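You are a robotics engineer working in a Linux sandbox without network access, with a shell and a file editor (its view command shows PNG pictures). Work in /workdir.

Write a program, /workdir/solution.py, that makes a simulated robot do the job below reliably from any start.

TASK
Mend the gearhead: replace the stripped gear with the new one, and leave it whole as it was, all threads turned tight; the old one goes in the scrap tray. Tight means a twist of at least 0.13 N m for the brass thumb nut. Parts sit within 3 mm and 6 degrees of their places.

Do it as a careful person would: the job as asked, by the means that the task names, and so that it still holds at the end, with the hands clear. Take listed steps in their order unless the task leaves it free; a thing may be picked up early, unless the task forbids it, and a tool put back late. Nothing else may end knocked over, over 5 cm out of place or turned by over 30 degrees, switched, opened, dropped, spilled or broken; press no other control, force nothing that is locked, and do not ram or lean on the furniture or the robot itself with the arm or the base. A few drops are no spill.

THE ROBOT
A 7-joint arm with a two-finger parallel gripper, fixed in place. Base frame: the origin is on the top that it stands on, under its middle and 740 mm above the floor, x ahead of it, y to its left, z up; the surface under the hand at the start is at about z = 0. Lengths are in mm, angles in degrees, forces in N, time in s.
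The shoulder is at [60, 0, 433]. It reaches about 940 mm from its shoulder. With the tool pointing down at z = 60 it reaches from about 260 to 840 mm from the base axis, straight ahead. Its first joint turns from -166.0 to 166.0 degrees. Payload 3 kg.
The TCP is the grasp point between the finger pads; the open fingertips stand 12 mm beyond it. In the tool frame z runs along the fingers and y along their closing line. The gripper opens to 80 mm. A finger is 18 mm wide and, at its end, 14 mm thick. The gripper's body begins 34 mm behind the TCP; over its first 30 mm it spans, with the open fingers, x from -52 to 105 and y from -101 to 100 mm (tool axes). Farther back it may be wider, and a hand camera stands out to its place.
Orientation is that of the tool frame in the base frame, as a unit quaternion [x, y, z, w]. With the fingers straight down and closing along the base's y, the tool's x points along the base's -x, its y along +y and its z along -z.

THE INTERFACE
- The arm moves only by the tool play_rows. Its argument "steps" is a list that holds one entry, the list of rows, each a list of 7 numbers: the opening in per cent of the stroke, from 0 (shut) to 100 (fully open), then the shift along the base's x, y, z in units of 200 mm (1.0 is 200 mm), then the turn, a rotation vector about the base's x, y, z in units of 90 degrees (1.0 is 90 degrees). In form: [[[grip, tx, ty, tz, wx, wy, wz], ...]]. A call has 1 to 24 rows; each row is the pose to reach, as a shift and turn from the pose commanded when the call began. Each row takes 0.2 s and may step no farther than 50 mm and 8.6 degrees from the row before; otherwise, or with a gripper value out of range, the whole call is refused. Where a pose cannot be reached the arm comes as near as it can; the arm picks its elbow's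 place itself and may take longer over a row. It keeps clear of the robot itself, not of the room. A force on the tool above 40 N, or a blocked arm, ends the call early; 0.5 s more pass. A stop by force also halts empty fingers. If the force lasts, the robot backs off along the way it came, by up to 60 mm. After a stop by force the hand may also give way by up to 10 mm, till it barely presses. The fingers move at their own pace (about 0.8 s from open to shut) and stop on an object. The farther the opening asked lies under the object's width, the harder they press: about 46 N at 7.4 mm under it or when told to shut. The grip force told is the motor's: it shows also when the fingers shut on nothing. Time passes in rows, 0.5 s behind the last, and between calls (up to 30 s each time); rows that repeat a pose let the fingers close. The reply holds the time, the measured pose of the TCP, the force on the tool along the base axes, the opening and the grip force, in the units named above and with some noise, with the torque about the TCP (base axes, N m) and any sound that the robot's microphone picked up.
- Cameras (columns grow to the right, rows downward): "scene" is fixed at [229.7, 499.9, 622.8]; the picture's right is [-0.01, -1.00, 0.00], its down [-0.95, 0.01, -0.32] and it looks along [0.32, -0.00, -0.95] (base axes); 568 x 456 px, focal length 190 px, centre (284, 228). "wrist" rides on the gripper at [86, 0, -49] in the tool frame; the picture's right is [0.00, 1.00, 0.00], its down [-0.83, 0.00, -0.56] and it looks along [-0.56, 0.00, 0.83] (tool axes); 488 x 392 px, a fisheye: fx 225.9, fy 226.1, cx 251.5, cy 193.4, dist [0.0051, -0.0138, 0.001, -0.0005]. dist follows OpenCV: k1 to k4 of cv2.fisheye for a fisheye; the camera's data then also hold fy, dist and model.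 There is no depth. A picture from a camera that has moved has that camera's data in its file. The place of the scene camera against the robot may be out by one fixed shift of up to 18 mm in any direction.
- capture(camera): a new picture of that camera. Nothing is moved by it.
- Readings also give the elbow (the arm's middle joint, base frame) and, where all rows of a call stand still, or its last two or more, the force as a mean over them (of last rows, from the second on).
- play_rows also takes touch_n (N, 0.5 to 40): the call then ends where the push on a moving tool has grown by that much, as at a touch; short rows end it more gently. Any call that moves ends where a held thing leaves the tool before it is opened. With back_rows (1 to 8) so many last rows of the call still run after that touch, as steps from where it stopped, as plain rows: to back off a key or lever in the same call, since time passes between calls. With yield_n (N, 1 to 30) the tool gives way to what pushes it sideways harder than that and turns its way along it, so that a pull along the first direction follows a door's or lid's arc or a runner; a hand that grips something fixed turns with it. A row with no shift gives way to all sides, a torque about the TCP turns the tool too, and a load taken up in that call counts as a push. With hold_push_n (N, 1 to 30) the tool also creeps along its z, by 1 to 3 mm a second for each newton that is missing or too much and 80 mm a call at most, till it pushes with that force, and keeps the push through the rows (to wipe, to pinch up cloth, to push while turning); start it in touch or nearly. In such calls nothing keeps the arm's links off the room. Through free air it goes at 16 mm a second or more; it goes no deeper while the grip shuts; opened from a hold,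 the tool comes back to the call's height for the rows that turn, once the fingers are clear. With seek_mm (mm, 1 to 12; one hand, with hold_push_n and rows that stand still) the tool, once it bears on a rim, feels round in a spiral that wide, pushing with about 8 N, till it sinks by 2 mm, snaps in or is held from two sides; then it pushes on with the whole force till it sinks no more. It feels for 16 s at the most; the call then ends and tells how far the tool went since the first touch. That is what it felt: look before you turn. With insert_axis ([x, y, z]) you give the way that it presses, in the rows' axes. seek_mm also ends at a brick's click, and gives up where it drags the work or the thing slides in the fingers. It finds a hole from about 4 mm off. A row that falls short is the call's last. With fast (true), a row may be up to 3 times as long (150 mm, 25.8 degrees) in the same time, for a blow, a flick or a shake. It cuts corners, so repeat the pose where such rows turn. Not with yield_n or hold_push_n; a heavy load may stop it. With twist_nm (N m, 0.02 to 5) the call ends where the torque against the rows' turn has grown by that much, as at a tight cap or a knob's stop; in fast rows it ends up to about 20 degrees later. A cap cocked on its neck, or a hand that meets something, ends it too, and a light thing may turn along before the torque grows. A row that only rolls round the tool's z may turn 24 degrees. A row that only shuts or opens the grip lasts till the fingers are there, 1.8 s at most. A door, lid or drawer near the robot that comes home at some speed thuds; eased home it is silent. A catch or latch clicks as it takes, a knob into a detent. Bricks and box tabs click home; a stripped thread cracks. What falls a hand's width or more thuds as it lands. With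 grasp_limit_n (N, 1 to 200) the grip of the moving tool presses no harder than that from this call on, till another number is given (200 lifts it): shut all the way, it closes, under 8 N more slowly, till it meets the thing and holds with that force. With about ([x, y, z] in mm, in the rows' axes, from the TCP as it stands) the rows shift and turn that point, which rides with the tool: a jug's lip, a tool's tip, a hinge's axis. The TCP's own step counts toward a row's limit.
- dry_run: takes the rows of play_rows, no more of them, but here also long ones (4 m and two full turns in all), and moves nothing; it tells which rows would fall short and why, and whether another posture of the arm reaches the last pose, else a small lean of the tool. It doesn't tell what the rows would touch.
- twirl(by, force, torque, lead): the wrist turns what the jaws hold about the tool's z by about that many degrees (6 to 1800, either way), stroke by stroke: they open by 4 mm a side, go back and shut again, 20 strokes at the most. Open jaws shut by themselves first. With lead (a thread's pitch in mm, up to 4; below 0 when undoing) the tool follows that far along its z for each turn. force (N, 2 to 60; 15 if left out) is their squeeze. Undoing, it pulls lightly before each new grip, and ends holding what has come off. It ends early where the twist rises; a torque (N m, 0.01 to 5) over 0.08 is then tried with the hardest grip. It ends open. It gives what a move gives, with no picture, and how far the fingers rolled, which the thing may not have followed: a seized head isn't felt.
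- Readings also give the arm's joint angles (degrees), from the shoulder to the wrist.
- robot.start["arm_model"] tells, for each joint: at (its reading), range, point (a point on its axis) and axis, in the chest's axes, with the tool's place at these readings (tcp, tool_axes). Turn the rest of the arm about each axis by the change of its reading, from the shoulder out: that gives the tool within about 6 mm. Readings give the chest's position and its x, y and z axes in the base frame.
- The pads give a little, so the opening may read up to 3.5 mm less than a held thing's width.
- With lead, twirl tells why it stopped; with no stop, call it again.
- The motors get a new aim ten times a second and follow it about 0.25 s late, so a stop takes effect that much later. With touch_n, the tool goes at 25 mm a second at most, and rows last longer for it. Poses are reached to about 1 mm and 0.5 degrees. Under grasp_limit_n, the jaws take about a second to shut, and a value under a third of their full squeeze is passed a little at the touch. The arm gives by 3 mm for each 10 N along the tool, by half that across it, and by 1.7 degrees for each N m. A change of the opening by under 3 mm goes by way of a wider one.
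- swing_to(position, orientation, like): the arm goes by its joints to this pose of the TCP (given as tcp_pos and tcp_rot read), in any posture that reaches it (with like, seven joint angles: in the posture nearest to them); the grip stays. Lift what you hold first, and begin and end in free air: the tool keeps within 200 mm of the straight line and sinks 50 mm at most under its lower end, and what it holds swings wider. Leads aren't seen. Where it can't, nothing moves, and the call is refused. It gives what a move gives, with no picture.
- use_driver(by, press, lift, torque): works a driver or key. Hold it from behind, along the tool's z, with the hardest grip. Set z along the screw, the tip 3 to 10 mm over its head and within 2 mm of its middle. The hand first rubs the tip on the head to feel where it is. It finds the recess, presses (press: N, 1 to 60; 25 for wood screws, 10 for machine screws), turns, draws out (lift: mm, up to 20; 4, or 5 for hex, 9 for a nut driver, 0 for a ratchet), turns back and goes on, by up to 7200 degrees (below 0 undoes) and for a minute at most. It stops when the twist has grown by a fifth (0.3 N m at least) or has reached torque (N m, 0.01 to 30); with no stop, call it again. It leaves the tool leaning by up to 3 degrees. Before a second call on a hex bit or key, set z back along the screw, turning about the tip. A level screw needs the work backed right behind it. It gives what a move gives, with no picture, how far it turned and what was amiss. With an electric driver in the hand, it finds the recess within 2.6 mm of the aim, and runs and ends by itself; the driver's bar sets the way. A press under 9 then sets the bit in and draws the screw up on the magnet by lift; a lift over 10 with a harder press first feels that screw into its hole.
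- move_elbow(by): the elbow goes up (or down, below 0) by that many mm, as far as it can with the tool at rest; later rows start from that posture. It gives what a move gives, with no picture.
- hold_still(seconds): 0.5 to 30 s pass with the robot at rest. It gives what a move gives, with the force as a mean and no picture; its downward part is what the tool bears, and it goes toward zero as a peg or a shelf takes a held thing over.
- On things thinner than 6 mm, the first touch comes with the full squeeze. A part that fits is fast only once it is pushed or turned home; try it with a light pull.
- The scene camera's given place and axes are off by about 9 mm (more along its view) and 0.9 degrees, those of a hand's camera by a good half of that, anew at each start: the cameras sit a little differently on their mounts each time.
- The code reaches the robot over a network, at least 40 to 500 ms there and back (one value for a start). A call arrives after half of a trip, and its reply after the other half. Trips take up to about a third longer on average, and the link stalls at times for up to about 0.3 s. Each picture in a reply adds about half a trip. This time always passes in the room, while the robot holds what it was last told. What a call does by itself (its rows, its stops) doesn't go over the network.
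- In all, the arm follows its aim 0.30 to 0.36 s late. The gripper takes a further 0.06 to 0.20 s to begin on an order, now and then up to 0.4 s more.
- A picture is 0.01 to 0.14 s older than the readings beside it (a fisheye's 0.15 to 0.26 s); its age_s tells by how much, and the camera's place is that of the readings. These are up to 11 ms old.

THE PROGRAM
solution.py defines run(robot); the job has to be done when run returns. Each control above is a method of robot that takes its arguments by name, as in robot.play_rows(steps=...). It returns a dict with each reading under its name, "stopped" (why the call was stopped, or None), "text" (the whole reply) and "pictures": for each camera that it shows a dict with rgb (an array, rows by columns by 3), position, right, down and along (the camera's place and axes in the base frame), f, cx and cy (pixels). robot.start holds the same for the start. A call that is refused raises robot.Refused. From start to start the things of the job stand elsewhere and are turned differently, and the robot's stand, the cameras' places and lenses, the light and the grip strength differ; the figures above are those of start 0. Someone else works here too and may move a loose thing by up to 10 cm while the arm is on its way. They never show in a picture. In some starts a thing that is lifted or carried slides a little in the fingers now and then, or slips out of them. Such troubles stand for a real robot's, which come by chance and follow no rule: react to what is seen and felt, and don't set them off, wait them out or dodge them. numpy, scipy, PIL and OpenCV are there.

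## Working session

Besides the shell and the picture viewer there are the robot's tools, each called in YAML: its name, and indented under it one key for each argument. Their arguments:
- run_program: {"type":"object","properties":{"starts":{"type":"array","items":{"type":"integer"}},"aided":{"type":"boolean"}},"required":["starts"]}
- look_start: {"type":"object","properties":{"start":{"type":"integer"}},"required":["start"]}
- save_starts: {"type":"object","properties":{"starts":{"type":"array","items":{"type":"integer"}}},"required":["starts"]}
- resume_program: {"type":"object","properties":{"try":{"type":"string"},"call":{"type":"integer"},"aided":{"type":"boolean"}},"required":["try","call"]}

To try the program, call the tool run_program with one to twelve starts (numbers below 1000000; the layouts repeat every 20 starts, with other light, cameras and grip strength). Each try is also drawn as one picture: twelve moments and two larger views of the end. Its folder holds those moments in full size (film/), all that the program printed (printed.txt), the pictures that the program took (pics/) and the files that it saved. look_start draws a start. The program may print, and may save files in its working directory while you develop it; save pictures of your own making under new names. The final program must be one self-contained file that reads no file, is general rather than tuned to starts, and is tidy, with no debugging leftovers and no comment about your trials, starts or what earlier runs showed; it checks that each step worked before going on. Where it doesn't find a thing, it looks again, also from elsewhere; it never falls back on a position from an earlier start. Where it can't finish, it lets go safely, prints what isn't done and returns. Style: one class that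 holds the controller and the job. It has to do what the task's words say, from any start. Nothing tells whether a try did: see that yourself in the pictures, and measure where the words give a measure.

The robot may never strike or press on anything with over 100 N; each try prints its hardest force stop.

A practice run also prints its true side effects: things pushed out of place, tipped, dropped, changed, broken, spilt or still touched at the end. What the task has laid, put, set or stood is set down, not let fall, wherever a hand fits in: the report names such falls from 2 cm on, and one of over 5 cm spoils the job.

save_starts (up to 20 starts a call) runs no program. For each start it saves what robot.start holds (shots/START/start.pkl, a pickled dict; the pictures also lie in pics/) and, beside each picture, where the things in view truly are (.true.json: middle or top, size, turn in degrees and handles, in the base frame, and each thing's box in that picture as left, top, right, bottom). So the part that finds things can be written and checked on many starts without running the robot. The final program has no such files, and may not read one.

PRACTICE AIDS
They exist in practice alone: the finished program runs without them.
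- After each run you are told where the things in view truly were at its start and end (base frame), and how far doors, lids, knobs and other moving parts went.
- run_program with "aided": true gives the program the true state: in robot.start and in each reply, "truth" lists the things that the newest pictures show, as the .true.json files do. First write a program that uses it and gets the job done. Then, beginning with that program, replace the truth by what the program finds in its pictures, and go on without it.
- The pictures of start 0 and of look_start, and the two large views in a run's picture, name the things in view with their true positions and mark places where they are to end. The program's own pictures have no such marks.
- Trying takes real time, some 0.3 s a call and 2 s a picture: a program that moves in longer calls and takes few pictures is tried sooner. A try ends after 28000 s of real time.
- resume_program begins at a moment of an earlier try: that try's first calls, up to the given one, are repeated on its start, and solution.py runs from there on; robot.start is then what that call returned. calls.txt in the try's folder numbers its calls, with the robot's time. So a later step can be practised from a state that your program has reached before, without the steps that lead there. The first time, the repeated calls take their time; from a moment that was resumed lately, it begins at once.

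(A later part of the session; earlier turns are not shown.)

```bash
cd /workdir && sed -n 1,420p src/p4_job.py
```

```text
# ---------------------------------------------------------------- the controller and the job

class Mender:
    """Moves the arm, keeps track of the things and does the job. A step that fails raises RuntimeError."""

    def __init__(self, robot):
        self.robot = robot
        self.read(robot.start)
        self.opening = self.width
        self.shoulder = np.add(robot.start["chest position"], robot.start["arm_model"]["point"][1])
        self.mount, self.tint = np.zeros(6), None
        self.head, self.survey_views, self.taken = None, [], []
        self.fixed = [drum(95, 0, 520, *self.shoulder[:2]), box(-115, 135, -100, 100, 0, 145)]
        self.cover, self.tray, self.leaflet = (dict(thing, pose=None) for thing in (COVER, TRAY, LEAFLET))
        self.old_gear, self.new_gear = dict(OLD_GEAR, pose=None), dict(NEW_GEAR, pose=None)
        self.nuts = [dict(NUT, pose=None, stud=stud) for stud in STUDS]
        self.things = [self.cover, self.tray, self.leaflet, self.old_gear, self.new_gear, *self.nuts]
        self.held, self.hold = None, None

    # ------------------------------------------------------------ moving

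    def read(self, reply):
        self.tool = frame(reply["tcp_pos"], Rotation.from_quat(reply["tcp_rot"]).as_rotvec(degrees=True))
        self.width, self.joints = reply["width"], reply["joint angles"]
        self.force = np.array(reply.get("mean force", reply["ft_force"]))
        self.twist = reply["torque"][2]

    def rows(self, start, poses, openings):
        return [[float(np.clip(opening / 0.8, 0, 100)), *((pose[:3, 3] - start[:3, 3]) / 200).tolist(),
                 *(turn_of(pose @ inv(start)) / 90).tolist()] for pose, opening in zip(poses, openings)]

    def call(self, rows, **options):
        """Plays one call's rows. Gives the reason if it was stopped."""
        reply = self.robot.play_rows(steps=[rows], **options)
        self.read(reply)
        if self.held and self.width < self.held_width - 5:
            part, self.held = self.held, None
            part["pose"] = level(*self.tool[:2, 3])
            raise RuntimeError(f"the {part['name']} has left the fingers")
        return reply["stopped"]

    def play(self, poses, **options):
        """Takes the tool through these poses. Gives the reason if it was stopped."""
        start = self.tool
        while poses:
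            count = 1
            while count < min(len(poses), 24) and norm(turn_of(poses[count] @ inv(start))) < 170:
                count += 1
            batch, poses = poses[:count], poses[count:]
            stopped = self.call(self.rows(start, batch, [self.opening] * count), **options)
            if stopped:
                return stopped
            start = batch[-1]
            astray = norm(self.tool[:3, 3] - start[:3, 3]) > 15 or norm(turn_of(self.tool @ inv(start))) > 8
            if astray and "hold_push_n" not in options:
                raise RuntimeError("the arm fell short of a pose")
        return None

    def move(self, goal, step=45.0):
        """A straight move through free air."""
        if stopped := self.play(steps_between(self.tool, goal, step) + [goal]):
            raise RuntimeError(stopped)

    def settle(self, goal):
        """Takes out what is left between the tool's measured pose and a goal close by."""
        for _ in range(2):
            if norm(self.tool[:3, 3] - goal[:3, 3]) > 0.35 or norm(turn_of(goal @ inv(self.tool))) > 0.4:
                self.move(goal)

    def creep(self, goal, touch, step=4.0):
        """A slow straight move that ends at a touch. Tells whether it did."""
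        return bool(self.play(steps_between(self.tool, goal, step), touch_n=touch))

    def set_fingers(self, opening, **options):
        self.opening = opening
        self.play([self.tool] * 3, **options)

    def wrist_of(self, tool):
        """The wrist's middle, seen from the shoulder."""
        behind = tool[:3, 3] - WRIST_BACK * tool[:3, 2] - self.shoulder
        outward = np.r_[behind[:2], 0] - (behind[:2] @ tool[:2, 2]) * tool[:3, 2]
        return behind - WRIST_OFFSET * outward / norm(outward)

    def roll_of(self, tool):
        """About what the last joint reads with the tool at this pose."""
        return wrap(heading(self.wrist_of(tool)) + 180 - yaw_and_lean(tool)[0] + 45) - 45

    def at_roll(self, position, roll):
        return pointing_down(position, heading(position - self.shoulder) + 180 - roll)

    def obstacles(self, but=None):
        return self.fixed + [solid for thing in self.things if thing["pose"] is not None and thing is not but
                             and thing is not self.held for solid in placed(thing["pose"], thing["solids"])]

    def room(self, tool, obstacles, opening=None):
        """The clearance of the hand and what it holds at this pose; below 0 also where the arm cannot go."""
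        wrist = self.wrist_of(tool)
        reach = min(norm(wrist) - WRIST_REACH[0], WRIST_REACH[1] - norm(wrist))
        housing = self.shoulder + wrist + 65 * np.vstack([np.eye(3), -np.eye(3)])
        points = np.vstack([HAND_BODY, finger_points(opening or max(self.opening, self.width))])
        if self.held:
            points = np.vstack([points, apply(self.hold, self.held["points"])])
        return min(clearance(np.vstack([apply(tool, points), housing]), obstacles), 10 * reach,
                   apply(tool, HAND_BODY)[:, 2].min())

    def route(self, goal, height):
        """Up to a height, round the arm's base, and down to the goal: the poses of these three legs."""
        def above(pose):
            if pose[2, 3] >= height:
                return pose
            pose = raised(pose, height - pose[2, 3])
            while norm(self.wrist_of(pose)) < WRIST_REACH[0] + 20 or norm(self.wrist_of(pose)[:2]) < 215:
                pose = shifted(pose, level(yaw=heading(pose[:3, 3] - self.shoulder))[:3, 0] * 10)
            return pose

        def polar(pose):
            offset, (yaw, swing) = pose[:3, 3] - self.shoulder, yaw_and_lean(pose)
            return np.r_[heading(offset), norm(offset[:2]), pose[2, 3], yaw, swing]

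        start, end = above(self.tool), above(goal)
        first, change = polar(start), polar(end) - polar(start)
        turn = change[0] + self.roll_of(start) - self.roll_of(end)
        change[3] = turn + wrap(change[3] - turn)
        length = norm([np.radians(change[0]) * (first[1] + max(change[1], 0)), *change[1:3]])
        count = int(max(length / 45, (abs(change[3]) + norm(change[4:])) / 8)) + 1
        across = []
        for share in np.arange(1, count + 1) / count:
            azimuth, radius, z, yaw, *swing = first + share * change
            position = np.r_[self.shoulder[:2] + radius * level(yaw=azimuth)[:2, 0], z]
            across.append(frame(position, swing) @ pointing_down((0, 0, 0), yaw))
        return (steps_between(self.tool, start) if start is not self.tool else [], across,
                steps_between(end, goal) if end is not goal else [])

    def travel(self, goal, opening=None, target=None):
        """Goes to a pose by the lowest route that keeps clear of all things but the target."""
        self.opening = self.opening if opening is None else opening
        obstacles, others = self.obstacles(), self.obstacles(but=target)
        here, there = self.room(self.tool, obstacles), self.room(goal, others)
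        for height in (0, 90, 150, 200, 240, 280, 330, 380):
            up, across, down = self.route(goal, height)
            margin = 20 if height else min(20, here - 1, there - 1)
            way = [self.tool, *up][-1:] + across
            halves = [steps_between(a, b, 15)[:-1] for a, b in zip(way, way[1:])]
            if (all(self.room(pose, obstacles) > margin for pose in across + sum(halves, []))
                    and all(self.room(pose, obstacles) > min(here, 8) - 3 for pose in up)
                    and all(self.room(pose, others) > min(there, 8) - 3 for pose in down)):
                break
        else:
            raise RuntimeError("there is no clear way for the hand")
        if stopped := self.play(up + across + down + [goal] * 2):
            raise RuntimeError(stopped)
        if abs(self.joints[2]) > 40 and self.room(self.tool, others) > 15:
            self.read(self.robot.move_elbow(by=200))
            self.move(goal)

    def best_pose(self, poses, costs, but=None, opening=None, least=12.0):
        """Of the poses that the hand can take and come down to, the cheapest; tight ones cost more."""
        obstacles, best, best_cost = self.obstacles(but), None, np.inf
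        for index in np.argsort(costs):
            pose = poses[index]
            if costs[index] >= best_cost:
                break
            if not WRIST_ROLL[0] <= self.roll_of(pose) <= WRIST_ROLL[1]:
                continue
            room = self.room(pose, obstacles, opening)
            if room > least:
                back = pose @ level(z=-HOVER)
                room = min([room] + [self.room(each, obstacles, opening)
                                     for each in (back, *self.route(back, 330)[2])])
            cost = costs[index] + 6 * max(30 - room, 0)
            if room > least and cost < best_cost:
                best, best_cost = pose, cost
        return best

    def effort(self, pose):
        return abs(self.roll_of(pose) - self.roll_of(self.tool)) / 4 + max(abs(self.roll_of(pose) + 45) - 110, 0)

    # ------------------------------------------------------------ seeing

    def look(self, around=None):
        picture = self.robot.capture(camera="wrist")["pictures"]["wrist"]
        view = make_view(picture, self.mount, self.tint, (*(self.tool[:2, 3] if around is None else around), 250))
        view["fingers"] = placed(self.tool, finger_solids(self.width))
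        if self.held:
            view["load"] = placed(self.tool @ self.hold, self.held["solids"])
        return self.with_blockers(view)

    def with_blockers(self, view):
        view["blockers"] = []
        if self.head is not None:
            closed = self.cover["pose"] is not None and self.held is not self.cover and self.cover["pose"][2, 3] > 50
            view["blockers"] += placed(self.head, [box(-78, 78, -48, 48, 60, 100), box(-68, 68, -38, 38, 100, 139)
                                                   if closed else drum(7, 100, SHAFT_TOP_Z, SHAFT_X)])
        if self.leaflet["pose"] is not None:
            view["blockers"] += placed(self.leaflet["pose"], [self.leaflet["solids"][0] - (0, 0, 0, 5)])
        return view

    def look_at(self, point, others=(), height=120.0):
        """A picture of a point from some way above it, and not from where the other views were taken."""
        poses, costs, obstacles = [], [], self.with_blockers({})["blockers"]
        for yaw in range(0, 360, 20):
            for ahead in (-55, -10, 35, 90):
                for extra in (0, 50, 110, 180):
                    pose = pointing_down(point + (0, 0, height + extra), yaw) @ level(x=ahead)
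                    eye = apply(pose, CAMERA_AT)
                    apart = min([norm(eye - view["given"][:3, 3]) for view in others], default=np.inf)
                    if apart > 70 and not hidden(point + ring(26, 12, 8), eye, obstacles).any():
                        poses.append(pose)
                        costs.append(self.effort(pose) + extra / 2 + abs(ahead - (20 if others else -55)) / 4)
        pose = self.best_pose(poses, costs, least=20)
        if pose is None:
            raise RuntimeError("there is no place to look from")
        self.travel(pose)
        return self.look(point[:2])

    def find_gearhead(self):
        def guesses(views, centre, reach):
            found = [match for view in views for match in
                     search([view], CLOSED_GEARHEAD["marks"], centre, reach, 4, range(0, 360, 8), 3)]
            return [pose for score, pose in sorted(found, key=lambda match: -match[0])
                    if score > 0.2 and 300 < norm((pose[:3, 3] - self.shoulder)[:2]) < 700][:2]

        def leads():
            pictures = self.robot.start["pictures"].values()
            yield from guesses([make_view(picture, np.zeros(6)) for picture in pictures], self.shoulder, 700)
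            for azimuth in sorted(range(-100, 101, 40), key=lambda each: abs(each - heading(self.tool[:3, 3]))):
                position = np.r_[self.shoulder[:2] + 430 * level(yaw=azimuth)[:2, 0], 400]
                self.travel(self.at_roll(position, 0))
                yield from guesses([self.look()], position, 400)

        if not any(self.survey(guess) for guess in leads()):
            raise RuntimeError("the gearhead is not to be seen")

    def survey(self, guess):
        """Looks at the gearhead from all round: that gives its pose, the camera's mount and what stands about."""
        def view_from(roll, ahead, aside, z):
            self.travel(self.at_roll(np.r_[guess[:2, 3], z], roll) @ level(ahead, aside))
            views.append(self.look(guess[:2, 3]))

        views, self.tint, self.mount[:] = [], None, 0
        view_from(50, 30, 0, SAFE_Z)
        score, guess = search(views, CLOSED_GEARHEAD["marks"], guess[:2, 3], 120, 3, range(0, 360, 5))[0]
        if score < 0.25:
            return False
        self.tint = views[0]["tint"]
        view_from(-55, 30, 70, SAFE_Z)
        view_from(-160, 30, -70, SAFE_Z)
        _, guess = search(views, CLOSED_GEARHEAD["marks"], guess[:2, 3], 30, 3, range(0, 360, 3))[0]
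        share, pose = fit(views, self.cover, raised(guess, RIM_Z), (0, 1, 5), (8, 5, 3, 2), calibrate=True)
        if share < 0.6:
            return False
        self.head, self.cover["pose"] = raised(pose, -RIM_Z), pose
        self.fixed += placed(self.head, STAND)
        self.survey_views = [self.with_blockers(view) for view in views]
        self.find_leaflet()
        for roll, aside in ((-160, 40), (-55, -40), (50, 0)):
            view_from(roll, 0, aside, 230)
        self.cover["pose"] = fit(views, self.cover, pose, (0, 1, 5), (5, 3, 2, 2), calibrate=True)[1]
        self.head = raised(self.cover["pose"], -RIM_Z)
        self.find_leaflet()
        for nut in self.nuts:
            nut["pose"] = self.head @ level(*nut["stud"], NUT_SEAT_Z)
        for thing, yaws in ((self.tray, range(0, 180, 6)), (self.new_gear, [0])):
            score, pose = search(self.survey_views, thing["marks"], self.head[:2, 3], 520, 4, yaws)[0]
            thing["pose"] = pose if score > 0.4 else None
        return True

    def find_leaflet(self):
        """The leaflet is the one tall thing near the gearhead."""
        self.leaflet["pose"] = None
        views = [self.with_blockers(view) for view in self.survey_views]
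        score, pose = search(views, self.leaflet["marks"], self.head[:2, 3], 450, 7, range(0, 360, 4))[0]
        if score > 0.15:
            self.leaflet["pose"] = fit(views, self.leaflet, pose, (0, 1, 5), (6, 4, 2))[1]
        self.survey_views = [self.with_blockers(view) for view in views]

    def leads_to(self, thing):
        """Places where a loose thing may be: where it was last, then wherever it shows from farther away."""
        if thing["pose"] is not None:
            yield thing["pose"][:3, 3] * (1, 1, 0)
        centre = (self.head if thing["pose"] is None else thing["pose"])[:3, 3] * (1, 1, 0)
        middle = self.head[:3, 3]
        for point in (centre, centre, middle, middle, *apply(self.head, ring(260, 0, 6))):
            try:
                view = self.look_at(point, self.sweep[-2:], SAFE_Z)
            except RuntimeError:
                continue
            self.sweep.append(view)
            for score, pose in self.matches([view], thing, point, 400, 3):
                if score > 0.4:
                    yield pose[:3, 3]

    def matches(self, views, thing, centre, reach, most):
        """Where a thing shows, but for the places that other things are known to have."""
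        yaws = [0] if "drums" in thing else range(0, 360, 6)
        step = max(thing.get("size", 30) / 9, reach / 160)
        others = [other["pose"][:2, 3] for other in self.things
                  if "drums" in thing and other.get("hue") == thing["hue"] and other is not thing
                  and other["pose"] is not None]
        return [(score, pose) for score, pose in search(views, thing["marks"], centre, reach, step, yaws, most + 2)
                if all(norm(pose[:2, 3] - other) > 20 for other in others)][:most]

    def floor_at(self, point):
        if self.tray["pose"] is not None and clearance(np.r_[point[:2], 9], placed(self.tray["pose"],
                                                                                    self.tray["solids"])) < 0:
            return 4.0
        return 0.0

    def locate(self, thing):
        """Finds a loose thing and measures its pose from two sides."""
        self.sweep = []
        for point in self.leads_to(thing):
            views = [self.look_at(point, height=120 if "drums" in thing else 170)]
            for score, pose in self.matches(views, thing, point, 130, 2):
                if score < 0.3:
                    break
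                views[1:] = [self.look_at(pose[:3, 3], views[:1], 100 if "drums" in thing else 150)]
                if "drums" in thing:
                    score, pose = measure_part(views, thing, pose[:3, 3], self.floor_at(pose[:3, 3]))
                else:
                    score, pose = fit(views, thing, pose, range(6), (8, 5, 3, 2))
                LOG("locate", thing["name"], score, pose[:3, 3], tilt_of(pose), list(DBG))
                if score > 0.5:
                    thing["pose"] = pose
                    return
        raise RuntimeError(f"the {thing['name']} is not to be seen")

    def sighting(self, part, views):
        """Checks that a part is still where it was measured, and corrects its place."""
        if "drums" in part:
            score, pose = track(views, part, part["pose"])
        else:
            score, pose = fit(views, part, part["pose"], (0, 1, 5), (3, 2, 2))
        LOG("sighting", part["name"], score, pose[:3, 3], pose[:3, 3] - part["pose"][:3, 3])
        if score < 0.35 or norm(pose[:3, 3] - part["pose"][:3, 3]) > 5:
            raise RuntimeError(f"the {part['name']} is not where it was")
        part["pose"] = pose

    def free_spots(self, part):
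        """Places on bare table with room for a part and the hand, the handiest first."""
        grid = ground_grid(self.head[:2, 3], 400, 5)
        bare = (layer(self.survey_views, "bare", grid)[0] > 0.45).astype(np.uint8)
        room = 5 * cv2.distanceTransform(np.pad(bare, 1), cv2.DIST_L2, 5)[1:-1, 1:-1]
        spots = grid[::3, ::3][room[::3, ::3] > part["room"]]
        others = [(thing["pose"][:3, 3], thing.get("room", 100)) for thing in self.things
                  if thing["pose"] is not None and thing is not part and thing["pose"][2, 3] < 50]
        for centre, radius in others + self.taken:
            spots = spots[norm((spots - centre)[:, :2], axis=1) > max(radius, part["room"]) + 30]
        out, away = norm((spots - self.shoulder)[:, :2], axis=1), norm(spots - self.head[:3, 3], axis=1)
        cost = away + 3 * (380 - out).clip(min=0) + 3 * (out - 620).clip(min=0)
        front = apply(inv(self.head if self.leaflet["pose"] is None else self.leaflet["pose"]), spots)[:, 1]
        cost += 2 * (front + 300).clip(min=0) * (self.leaflet["pose"] is not None)
        return spots[np.argsort(cost)]

    # ------------------------------------------------------------ taking and putting

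    def grip(self, part, grasp, width, sight=True):
        """Comes up to a part along the fingers, looks once more, and closes on it."""
        self.travel(grasp @ level(z=-HOVER), width + 14, part)
        before = part["pose"]
        if sight:
            self.sighting(part, [self.look()])
        grasp = part["pose"] @ inv(before) @ grasp
        self.settle(grasp @ level(z=-HOVER))
        if self.creep(grasp, 8):
            raise RuntimeError(f"the fingers met something on their way to the {part['name']}")
        self.settle(grasp)
        self.take(part, width)

    def take(self, part, width):
        self.set_fingers(0, grasp_limit_n=part["squeeze"])
        if not width - 4.5 < self.width < width + 3:
            self.set_fingers(width + 14)
            raise RuntimeError(f"the fingers did not close on the {part['name']}")
        self.held, self.held_width, self.hold = part, self.width, inv(self.tool) @ part["pose"]
        handle = part["handle"] if "drums" not in part else level(z=np.mean(part["widest"][1:]))
        self.hold[1, 3] -= (self.hold @ handle)[1, 3]
        self.hold_seen = self.hold_in_picture(self.look())

    def hold_in_picture(self, view):
        """The held part's pose in the tool's frame, as it looks in this view."""
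        part, pose = self.held, self.tool @ self.hold
        if "drums" not in part:
            return inv(self.tool) @ fit([view], part, pose, range(6), (8, 5, 3, 2, 2))[1]

        def moved(values):
            return frame((values[0], 0, values[1]), (0, values[2], 0)) @ self.hold

        def merit(values):
            return likeness(patches, part, self.tool @ moved(values)) - 0.004 * values[0] ** 2 - 1e-4 * values[2] ** 2

        patches = [patch(view, part, middle_of(part, pose), 10)]
        score, values = max((climb(merit, start, (1, 1, 3), 3) for start in ((0, 0, 0), (0, 5, 0))),
                            key=lambda result: result[0])
        LOG("hold", part["name"], score, values)
        return moved(values)

    def check_hold(self):
        """Looks whether the held part has slid in the fingers, and takes that into account."""
        view = self.look()
        seen = self.hold_in_picture(view)
        slide = seen @ inv(self.hold_seen)
        LOG("slide", self.held["name"], slide[:3, 3], turn_of(slide))
        if "drums" not in self.held:
            self.hold = seen
        elif norm(slide[:3, 3]) > 1.2 or norm(turn_of(slide)) > 4:
            self.hold, self.hold_seen = slide @ self.hold, seen
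        return view

    def let_go(self):
        """Opens the fingers and draws them back."""
        part, self.held = self.held, None
        part["pose"] = self.tool @ self.hold
        self.set_fingers(self.width + 14)
        self.move(self.tool @ level(z=-HOVER), 20)

    def grasps_along_axis(self, part):
        handle = part["pose"] @ part["handle"]
```

```bash
cd /workdir && sed -n '421,$p' src/p4_job.py
```

```text
        return [handle @ level(yaw=yaw) @ DOWN for yaw in (range(0, 360, 10) if "drums" in part else (90, 270))]

    def fetch(self, part):
        """Picks a part up from the table, from straight above; it is first stood up in the open if need be."""
        for _ in range(6):
            self.locate(part)
            if tilt_of(part["pose"]) < 15:
                grasps = self.grasps_along_axis(part)
                grasp = self.best_pose(grasps, [self.effort(each) for each in grasps], part, part["width"] + 14, 9)
                if grasp is not None:
                    self.grip(part, grasp, part["width"])
                    self.move(raised(self.tool, HOVER), 15)
                    return
            self.stand_up(part)
        raise RuntimeError(f"the {part['name']} would not stand up")

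    def stand_up(self, part):
        """Takes a round part across its widest drum with the hand leaning, and sets it down more upright."""
        if "drums" not in part:
            raise RuntimeError(f"the {part['name']} lies where the hand cannot take it")
        pose, width = part["pose"], 2 * part["widest"][0]
        middle, floor = middle_of(part, pose), self.floor_at(pose[:3, 3])
        yaws = heading(pose[:, 2]) + np.array([0, 180]) if tilt_of(pose) % 180 > 15 else range(0, 360, 10)
        grasps, costs, leans = [], [], []
        for yaw in yaws:
            for first in LEANS:
                grasp = pointing_down(middle, yaw) @ lean(first)
                lowest = apply(grasp, finger_points(width))[:, 2].min()
                grasp = grasp @ level(z=min((lowest - floor - 3) / -grasp[2, 2], -2))
                tilts = np.array([tilt_of(pointing_down(middle, yaw) @ lean(last) @ inv(grasp) @ pose)
                                  for last in LEANS])
                outcome = np.min([rest + 2 * np.abs(tilts - rest) for rest in part["rests"]], axis=0)
                outcome = 4 * outcome + 0.3 * np.abs(LEANS)
                grasps.append(grasp)
                costs.append(outcome.min() + 0.3 * abs(first) + self.effort(grasp))
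                leans.append(LEANS[outcome.argmin()])
        grasp = self.best_pose(grasps, costs, part, width + 14, 4)
        if grasp is None:
            raise RuntimeError(f"the {part['name']} lies where the hand cannot take it")
        LOG("stand_up", yaw_and_lean(grasp), self.room(grasp, self.obstacles(part), width + 14))
        self.grip(part, grasp, width)
        self.move(raised(self.tool, 6) @ level(z=-HOVER), 10)
        self.park(next(last for each, last in zip(grasps, leans) if each is grasp))

    def poses_over(self, spot, floor, leaning=0.0):
        """Tool poses, one for each of many yaws, at which the held part rests on a floor at this spot."""
        poses = []
        for yaw in range(0, 360, 15):
            tool = pointing_down((0, 0, 0), yaw) @ lean(leaning)
            points = apply(tool @ self.hold, self.held["points"])
            poses.append(shifted(tool, np.r_[spot[:2] - points[:, :2].mean(axis=0), floor - points[:, 2].min()]))
        return poses

    def park(self, leaning=0.0):
        """Sets the held part down on a free spot of the table."""
        part = self.held
        for _ in range(8):
            spots = self.free_spots(part)
            if not len(spots):
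                break
            poses = self.poses_over(spots[0], 0, leaning)
            goal = self.best_pose(poses, [self.effort(pose) for pose in poses], least=4 if leaning else 22)
            if goal is not None:
                self.travel(raised(goal, 70))
                view = self.check_hold()
                view["blockers"] = view["blockers"] + view["load"]
                bare, count = layer([view], "bare", spots[0] + np.vstack([ring(radius, 0, 24) for radius in
                                                                           range(5, int(part["room"]) - 15, 8)]))
                LOG("park", spots[0], bare[count > 0].mean() if count.any() else None, count.mean())
                if (bare[count > 0] < 0.3).sum() < 0.25 * max(count.sum(), 20):
                    return self.set_down(0)
            self.taken.append((spots[0], 0))
        raise RuntimeError(f"there is no room for the {part['name']}")

    def set_down(self, floor):
        """Lowers the held part till it touches the floor under it, and lets go."""
        gap = apply(self.tool @ self.hold, self.held["points"])[:, 2].min() - floor
        self.move(raised(self.tool, 12 - gap), 30)
        self.creep(raised(self.tool, -17), 2.5, 2)
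        LOG("set_down", apply(self.tool @ self.hold, self.held["points"])[:, 2].min() - floor)
        self.let_go()

    def seat(self, seat, mouth, twist):
        """Lowers the held part onto its pin or shaft, which it meets this far above the seat, and works it home.

        twist: the turns about the tool's z that let it past what else it meets on its way down.
        """
        def gap():
            return (self.tool @ self.hold)[2, 3] - seat[2, 3]

        self.settle(raised(seat, mouth + 6) @ inv(self.hold))
        free = self.force
        for turn in twist:
            self.creep(raised(self.tool, -gap() - 3), 3, 2)
            LOG("seat", gap(), self.force - free)
            if gap() < 1.5:
                return
            if gap() > mouth - 3.5:
                self.play([self.tool] * 3, hold_push_n=6, seek_mm=4)
                LOG("seek", gap(), self.tool[:3, 3] - (seat @ inv(self.hold))[:3, 3])
                continue
            self.play([self.tool] * 3)
            ease = 0.15 * (self.force - free) * (1, 1, 0)
            self.play(steps_between(self.tool, shifted(self.tool, ease) @ level(yaw=turn), turn=2.5), hold_push_n=4)
            LOG("twist", turn, gap(), ease)
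        if gap() >= 1.5:
            raise RuntimeError(f"the {self.held['name']} does not go home")

    # ------------------------------------------------------------ thumb nuts

    def over_stud(self, nut, z, roll):
        return self.at_roll(np.r_[nut["pose"][:2, 3], z], roll)

    def stroke(self, way, **options):
        """Grips, turns a nut by one stroke along its thread (1: off, -1: on), lets go and turns back."""
        def row(opening, share):
            return [opening / 0.8, 0, 0, way * share * STROKE / 360 * PITCH / 200, 0, 0, way * share * STROKE / 90]

        shares = np.arange(1, 11) / 10
        rise = row(0, 1)[3]
        back = [[*row(NUT_OPENING, 1 - share)[:3], rise, *row(0, 1 - share)[4:]] for share in (0, *shares)]
        self.opening = NUT_OPENING
        return self.call([row(NUT_SQUEEZE, share) for share in (0, *shares)] + back, **options)

    def roll_to(self, goal):
        """Turns the open hand about its own axis."""
        turn = self.roll_of(self.tool) - self.roll_of(goal)
        count = int(abs(turn) / 23) + 1
        self.call([[self.opening / 0.8, 0, 0, 0, 0, 0, turn * index / count / 90] for index in range(1, count + 1)])
        self.settle(goal)

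    def unscrew(self, nut):
        self.travel(self.over_stud(nut, NUT_GRIP_Z + HOVER, ROLL_OFF), NUT_OPENING + 4, nut)
        view = self.look()
        nut["pose"] = track([view], nut, nut["pose"], [2])[1] if nut.get("started") else nut["pose"]
        self.sighting(nut, [view])
        nut["started"] = True
        self.settle(self.over_stud(nut, self.tool[2, 3], ROLL_OFF))
        self.opening = NUT_OPENING
        if self.creep(self.over_stud(nut, nut["pose"][2, 3] + NUT_GRIP_Z - NUT_SEAT_Z, ROLL_OFF), 8):
            raise RuntimeError("the fingers met something on their way to the thumb nut")
        for count in range(1, 19):
            if count % 3 == 1:
                self.settle(self.over_stud(nut, self.tool[2, 3], ROLL_OFF))
            if stopped := self.stroke(1):
                raise RuntimeError(stopped)
            nut["pose"] = raised(nut["pose"], STROKE / 360 * PITCH)
            if nut["pose"][2, 3] > NUT_SEAT_Z + THREAD:
                nut["pose"][2, 3] = NUT_SEAT_Z + THREAD
                self.settle(self.over_stud(nut, nut["pose"][2, 3] + nut["handle"][2, 3], ROLL_OFF))
                self.take(nut, nut["width"])
                if not self.creep(raised(self.tool, 12), 10, 2):
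                    self.move(raised(self.tool, 20))
                    return
                self.held = None
                self.set_fingers(NUT_OPENING)
        raise RuntimeError("the thumb nut does not come off")

    def screw_on(self, nut):
        """Turns a nut that stands on its stud down till it is tight."""
        for count in range(18):
            z = max(NUT_GRIP_Z, NUT_GRIP_Z + THREAD - 1.5 - count * STROKE / 360 * PITCH) + STROKE / 360 * PITCH / 2
            if count % 3 == 0 or z < NUT_GRIP_Z + 1:
                self.settle(self.over_stud(nut, z, ROLL_ON))
            if self.stroke(-1, twist_nm=SNUG):
                LOG("snug", count, self.twist, self.roll_of(self.tool))
                if self.tighten(nut):
                    return
        raise RuntimeError("the thumb nut does not get tight")

    def tighten(self, nut):
        """Turns on slowly till the wrist feels the full twist. Tells whether it did."""
        self.set_fingers(NUT_OPENING)
        self.roll_to(self.over_stud(nut, NUT_GRIP_Z, ROLL_ON))
        self.set_fingers(NUT_SQUEEZE)
        slack = self.mean_twist()
        for _ in range(3):
            self.play(steps_between(self.tool, self.tool @ level(yaw=60), turn=3), twist_nm=TIGHT)
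            twist = self.mean_twist() - slack
            LOG("tighten", twist, slack, self.roll_of(self.tool))
            if twist > 0.8 * TIGHT:
                break
        self.set_fingers(NUT_OPENING)
        if twist <= 0.8 * TIGHT:
            self.roll_to(self.over_stud(nut, NUT_GRIP_Z, ROLL_ON))
        return twist > 0.8 * TIGHT

    def mean_twist(self):
        twists = []
        for _ in range(3):
            self.read(self.robot.hold_still(seconds=0.5))
            twists.append(self.twist)
        return np.mean(twists)

    # ------------------------------------------------------------ the steps

    def on_gearhead(self, part):
        return part["pose"] is not None and part["pose"][2, 3] > 50

    def remove_nut(self, nut):
        if self.on_gearhead(nut):
            self.unscrew(nut)
            self.park()
        else:
            self.locate(nut)

    def remove_cover(self):
        cover = self.cover
        if not self.on_gearhead(cover):
            return self.locate(cover)
        grasps = self.grasps_along_axis(cover)
        self.grip(cover, min(grasps, key=lambda grasp: abs(self.roll_of(grasp) + 45)), cover["width"])
        self.head = raised(cover["pose"], -RIM_Z)
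        if self.creep(raised(self.tool, 50), 15, 5):
            raise RuntimeError("the cover sticks")
        self.move(raised(self.tool, 45), 20)
        self.park()

    def gear_grasp(self, pose):
        """The tool on the hub of a gear in the case, with the camera's side toward the shaft."""
        return pointing_down(apply(pose, (0, 0, self.new_gear["handle"][2, 3])), heading(self.head[:, 0]))

    def gear_in_case(self, gear):
        """Measures a gear on the pin from two sides. Gives its likeness and pose."""
        seat = self.head @ level(PIN_X, 0, GEAR_SEAT_Z)
        views = []
        for ahead, aside in ((-35, 45), (-35, -45)):
            self.travel(raised(self.gear_grasp(seat), 85) @ level(ahead, aside))
            views.append(self.look())
        score, pose = max((track(views, gear, raised(seat, up), (0, 1, 2)) for up in (0, 11)),
                          key=lambda result: result[0])
        LOG("gear_in_case", score, (inv(seat) @ pose)[:3, 3])
        return score, pose, views

    def scrap_old_gear(self):
        gear = self.old_gear
        if gear["pose"] is None or self.on_gearhead(gear):
            score, pose, views = self.gear_in_case(gear)
            if score < 0.35:
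                raise RuntimeError("the stripped gear is not to be seen on its pin")
            gear["pose"] = track(views, gear, raised(pose, GEAR_SEAT_Z - pose[2, 3]))[1]
            self.pin = gear["pose"]
            self.grip(gear, self.gear_grasp(gear["pose"]), gear["width"], sight=False)
            if self.creep(raised(self.tool, 38), 15, 5):
                raise RuntimeError("the stripped gear sticks")
            self.move(raised(self.tool, 50), 20)
        else:
            self.fetch(gear)
        self.find_tray()
        poses = self.poses_over(self.tray["pose"][:3, 3], 4)
        goal = self.best_pose(poses, [self.effort(pose) for pose in poses])
        if goal is None:
            raise RuntimeError("the hand cannot get into the tray")
        self.travel(raised(goal, 90))
        self.check_hold()
        self.set_down(4)

    def find_tray(self):
        self.sweep = []
        for point in self.leads_to(self.tray):
            view = self.look_at(point, height=210)
            score, pose = self.matches([view], self.tray, point, 140, 1)[0]
            LOG("tray", score, pose[:2, 3])
            if score > 0.5:
                self.tray["pose"] = pose
                return
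        raise RuntimeError("the scrap tray is not to be seen")

    def align_hold(self):
        """A round part has no yaw of its own, so it is given the tool's."""
        turn = heading((inv(DOWN) @ self.hold)[:, 0])
        self.hold, self.hold_seen = self.hold @ level(yaw=-turn), self.hold_seen @ level(yaw=-turn)

    def fit_new_gear(self):
        gear = self.new_gear
        self.fetch(gear)
        self.align_hold()
        seat = level(*self.pin[:3, 3], heading(self.head[:, 0]))
        self.travel(raised(seat, 105) @ inv(self.hold))
        self.check_hold()
        self.move(raised(seat, PIN_TOP_Z - GEAR_SEAT_Z + 10) @ inv(self.hold), 20)
        self.seat(seat, PIN_TOP_Z - GEAR_SEAT_Z, (8, 8, -16, -16, 24, 16, -30, -20, 30, 20))
        self.let_go()
        score, gear["pose"], _ = self.gear_in_case(gear)
        if score < 0.35 or gear["pose"][2, 3] > GEAR_SEAT_Z + 4:
            raise RuntimeError("the new gear is not home")

    def fit_cover(self):
        cover = self.cover
        self.locate(cover)
        seat = raised(self.head, RIM_Z)
        grasps = self.grasps_along_axis(cover)
        costs = [abs(self.roll_of(seat @ inv(cover["pose"]) @ grasp) + 45) for grasp in grasps]
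        grasp = self.best_pose(grasps, costs, cover, cover["width"] + 14, 9)
        if grasp is None:
            raise RuntimeError("the cover lies where the hand cannot take it")
        self.grip(cover, grasp, cover["width"])
        self.move(raised(self.tool, HOVER), 15)
        self.travel(raised(seat, 95) @ inv(self.hold))
        self.check_hold()
        self.settle(raised(seat, 80) @ inv(self.hold))
        self.move(raised(seat, 48) @ inv(self.hold), 15)
        self.seat(seat, 38, (1.5, -3, 4.5, -6, 3, 0))
        self.let_go()
        self.check_cover()

    def check_cover(self):
        views = [self.look()]
        self.travel(raised(self.tool, 40) @ level(-30, 40))
        views.append(self.look())
        share, pose = fit(views, self.cover, raised(self.head, RIM_Z), range(6), (6, 4, 2, 2))
        LOG("cover", share, (inv(self.head) @ pose)[:3, 3], turn_of(inv(self.head) @ pose))
        if share < 0.5 or abs(pose[2, 3] - RIM_Z) > 1.5 or tilt_of(pose) > 1.5:
            raise RuntimeError("the cover is not home")
        self.cover["pose"] = fit(views, self.cover, raised(self.head, RIM_Z), (0, 1, 5), (3, 2, 2))[1]
        self.head = raised(self.cover["pose"], -RIM_Z)

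    def fit_nut(self, nut):
        self.fetch(nut)
        self.align_hold()
        stud = apply(self.head, (*nut["stud"], NUT_SEAT_Z + THREAD))
        seat = self.at_roll(stud, ROLL_ON) @ DOWN
        self.travel(raised(seat, 40) @ inv(self.hold))
        self.check_hold()
        self.move(raised(seat, 12) @ inv(self.hold), 20)
        self.seat(seat, STUD_TOP_Z - stud[2], (20, -20, 20, -20))
        nut["pose"] = level(*stud)
        self.held = None
        self.set_fingers(NUT_OPENING)
        self.screw_on(nut)
        self.move(raised(self.tool, HOVER), 20)
        views = [self.look()]
        self.move(self.tool @ level(-60, 0, -20))
        views.append(self.look())
        score, nut["pose"] = track(views, nut, raised(level(*stud), -THREAD), (0, 1, 2))
        LOG("nut", score, (inv(self.head) @ nut["pose"])[:3, 3])
        if score < 0.35 or nut["pose"][2, 3] > NUT_SEAT_Z + 1.5:
            raise RuntimeError("the thumb nut is not down")

    def recover(self):
        """After a failed step: takes the hand clear, and sets down what it holds."""
        if not self.held and self.width < 24:
            self.set_fingers(30)
        self.creep(raised(self.tool, 45), 20, 5)
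        if self.held:
            self.park()

    def run(self):
        first, second = self.nuts
        steps = [("find the gearhead", self.find_gearhead),
                 ("take off the first thumb nut", lambda: self.remove_nut(first)),
                 ("take off the second thumb nut", lambda: self.remove_nut(second)),
                 ("take off the cover", self.remove_cover),
                 ("put the stripped gear in the scrap tray", self.scrap_old_gear),
                 ("fit the new gear", self.fit_new_gear),
                 ("put the cover back", self.fit_cover),
                 ("tighten the first thumb nut", lambda: self.fit_nut(first)),
                 ("tighten the second thumb nut", lambda: self.fit_nut(second))]
        while steps and self.attempt(*steps[0]):
            steps.pop(0)
        self.retire()
        print("Not done: " + "; ".join(name for name, _ in steps) if steps else "The gearhead is mended.")

    def attempt(self, name, step):
        for count in range(3):
            try:
                if count:
                    self.recover()
                LOG("STEP", name)
                step()
                return True
            except (RuntimeError, self.robot.Refused) as trouble:
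                print(f"Trying to {name}: {trouble}.")
                LOG("TROUBLE", trouble)
        return False

    def retire(self):
        try:
            if self.held:
                self.recover()
            self.move(raised(self.tool, max(SAFE_Z - self.tool[2, 3], 0)))
        except (RuntimeError, self.robot.Refused) as trouble:
            print(f"Taking the hand clear: {trouble}.")


def run(robot):
    Mender(robot).run()
```

```bash
cd /workdir && cat runs/011_start0/log.txt | cut -c1-200; ls runs/011_start0; cat runs/011_start0/printed.txt | tail; wc -l runs/011_start0/trace.txt
```

```text
[0 0s p-1] STEP find the gearhead
[14 34s p5] STEP take off the first thumb nut
[16 42s p6] sighting thumb nut 0.579 [296.31 536.29 141.  ] [-0.5  0.   0. ]
[40 124s p7] hold thumb nut 0.650 [1. 1. 0.]
[44 132s p8] hold thumb nut 0.742 [0.5  0.38 0.  ]
[44 132s p8] slide thumb nut [-0.5  -0.   -0.62] [-0.  0.  0.]
[44 132s p8] park [ 79.69 455.35   0.  ] 1.000 1.000
[46 136s p8] set_down 0.915
[48 139s p8] STEP take off the second thumb nut
[50 143s p9] sighting thumb nut 0.592 [242.33 424.53 141.  ] [-0.25  0.12  0.  ]
[74 225s p10] hold thumb nut 0.609 [1.12 0.   2.25]
[78 233s p11] hold thumb nut 0.821 [-0.12  1.5  -1.12]
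[78 233s p11] slide thumb nut [-1.25  0.    1.43] [-0.   -3.38  0.  ]
[78 233s p11] park [ 49.69 530.35   0.  ] 0.900 1.000
[80 238s p11] set_down -0.932
[82 241s p11] STEP take off the cover
[85 249s p12] sighting cover 0.912 [269.57 480.71 106.  ] [-0.13  0.36  0.  ]
[96 268s p14] slide cover [-0.07  0.11 -0.22] [0.09 0.1  0.09]
[96 268s p14] park [-25.43 380.71   0.  ] 0.750 0.362
[98 273s p14] set_down 0.521
[100 276s p14] STEP put the stripped gear in the scrap tray
[104 283s p16] gear_in_case 0.543 [-1.    0.5  -1.88]
[112 296s p17] hold stripped gear 0.206 [ 0.   -2.25 -3.  ]
[116 304s p18] tray 0.879 [309.69 731.68]
[116 304s p18] TROUBLE the hand cannot get into the tray
[119 311s p19] hold stripped gear 0.891 [-1.88  1.62 -6.  ]
[119 311s p19] slide stripped gear [-1.99  0.    3.87] [ 0. -3.  0.]
[119 311s p19] park [-10.43 605.71   0.  ] 0.928 0.993
[121 316s p19] set_down -4.009
[123 320s p19] STEP put the stripped gear in the scrap tray
[127 324s p21] locate stripped gear 0.748 [-11.18 605.13   0.  ] 0.000 [(np.float64(0.748), 0), (np.float64(0.733), 180), (np.float64(0.584), 139), (np.float64(0.584), 139)]
[129 328s p22] sighting stripped gear 0.729 [-11.06 605.26   0.  ] [0.12 0.12 0.  ]
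[136 338s p23] hold stripped gear 0.723 [-1.    2.25 -3.75]
[139 344s p24] tray 0.883 [309.69 731.68]
[139 344s p24] TROUBLE the hand cannot get into the tray
[142 351s p25] hold stripped gear 0.887 [-1.25  0.75 -3.38]
[142 351s p25] slide stripped gear [-0.26  0.   -1.51] [0.   0.37 0.  ]
[142 351s p25] park [-10.43 605.71   0.  ] 0.896 0.993
[144 356s p25] set_down 1.421
[146 359s p25] STEP put the stripped gear in the scrap tray
[150 364s p27] locate stripped gear 0.751 [ -9.96 606.7    0.  ] 0.000 [(np.float64(0.751), 0), (np.float64(0.736), 180), (np.float64(0.588), 139), (np.float64(0.581), 42)]
[152 367s p28] sighting stripped gear 0.730 [ -9.84 606.7    0.  ] [0.12 0.   0.  ]
[157 375s p29] hold stripped gear 0.737 [-0.75  2.12 -4.88]
[160 380s p30] tray 0.883 [309.69 731.68]
[160 380s p30] TROUBLE the hand cannot get into the tray
[163 387s p31] hold stripped gear 0.895 [-1.38  0.88 -3.  ]
[163 387s p31] slide stripped gear [-0.69  0.   -1.27] [-0.    1.87 -0.  ]
[163 387s p31] park [-10.43 605.71   0.  ] 0.912 1.000
[165 392s p31] set_down 0.588
calls.txt
film
film.png
log.pkl
log.txt
pics
printed.txt
solution.py
trace.txt
Trying to put the stripped gear in the scrap tray: the hand cannot get into the tray.
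Trying to put the stripped gear in the scrap tray: the hand cannot get into the tray.
Trying to put the stripped gear in the scrap tray: the hand cannot get into the tray.
Not done: put the stripped gear in the scrap tray; fit the new gear; put the cover back; tighten the first thumb nut; tighten the second thumb nut
sim 397 s, real 573 s, cpu 31
173 runs/011_start0/trace.txt
```

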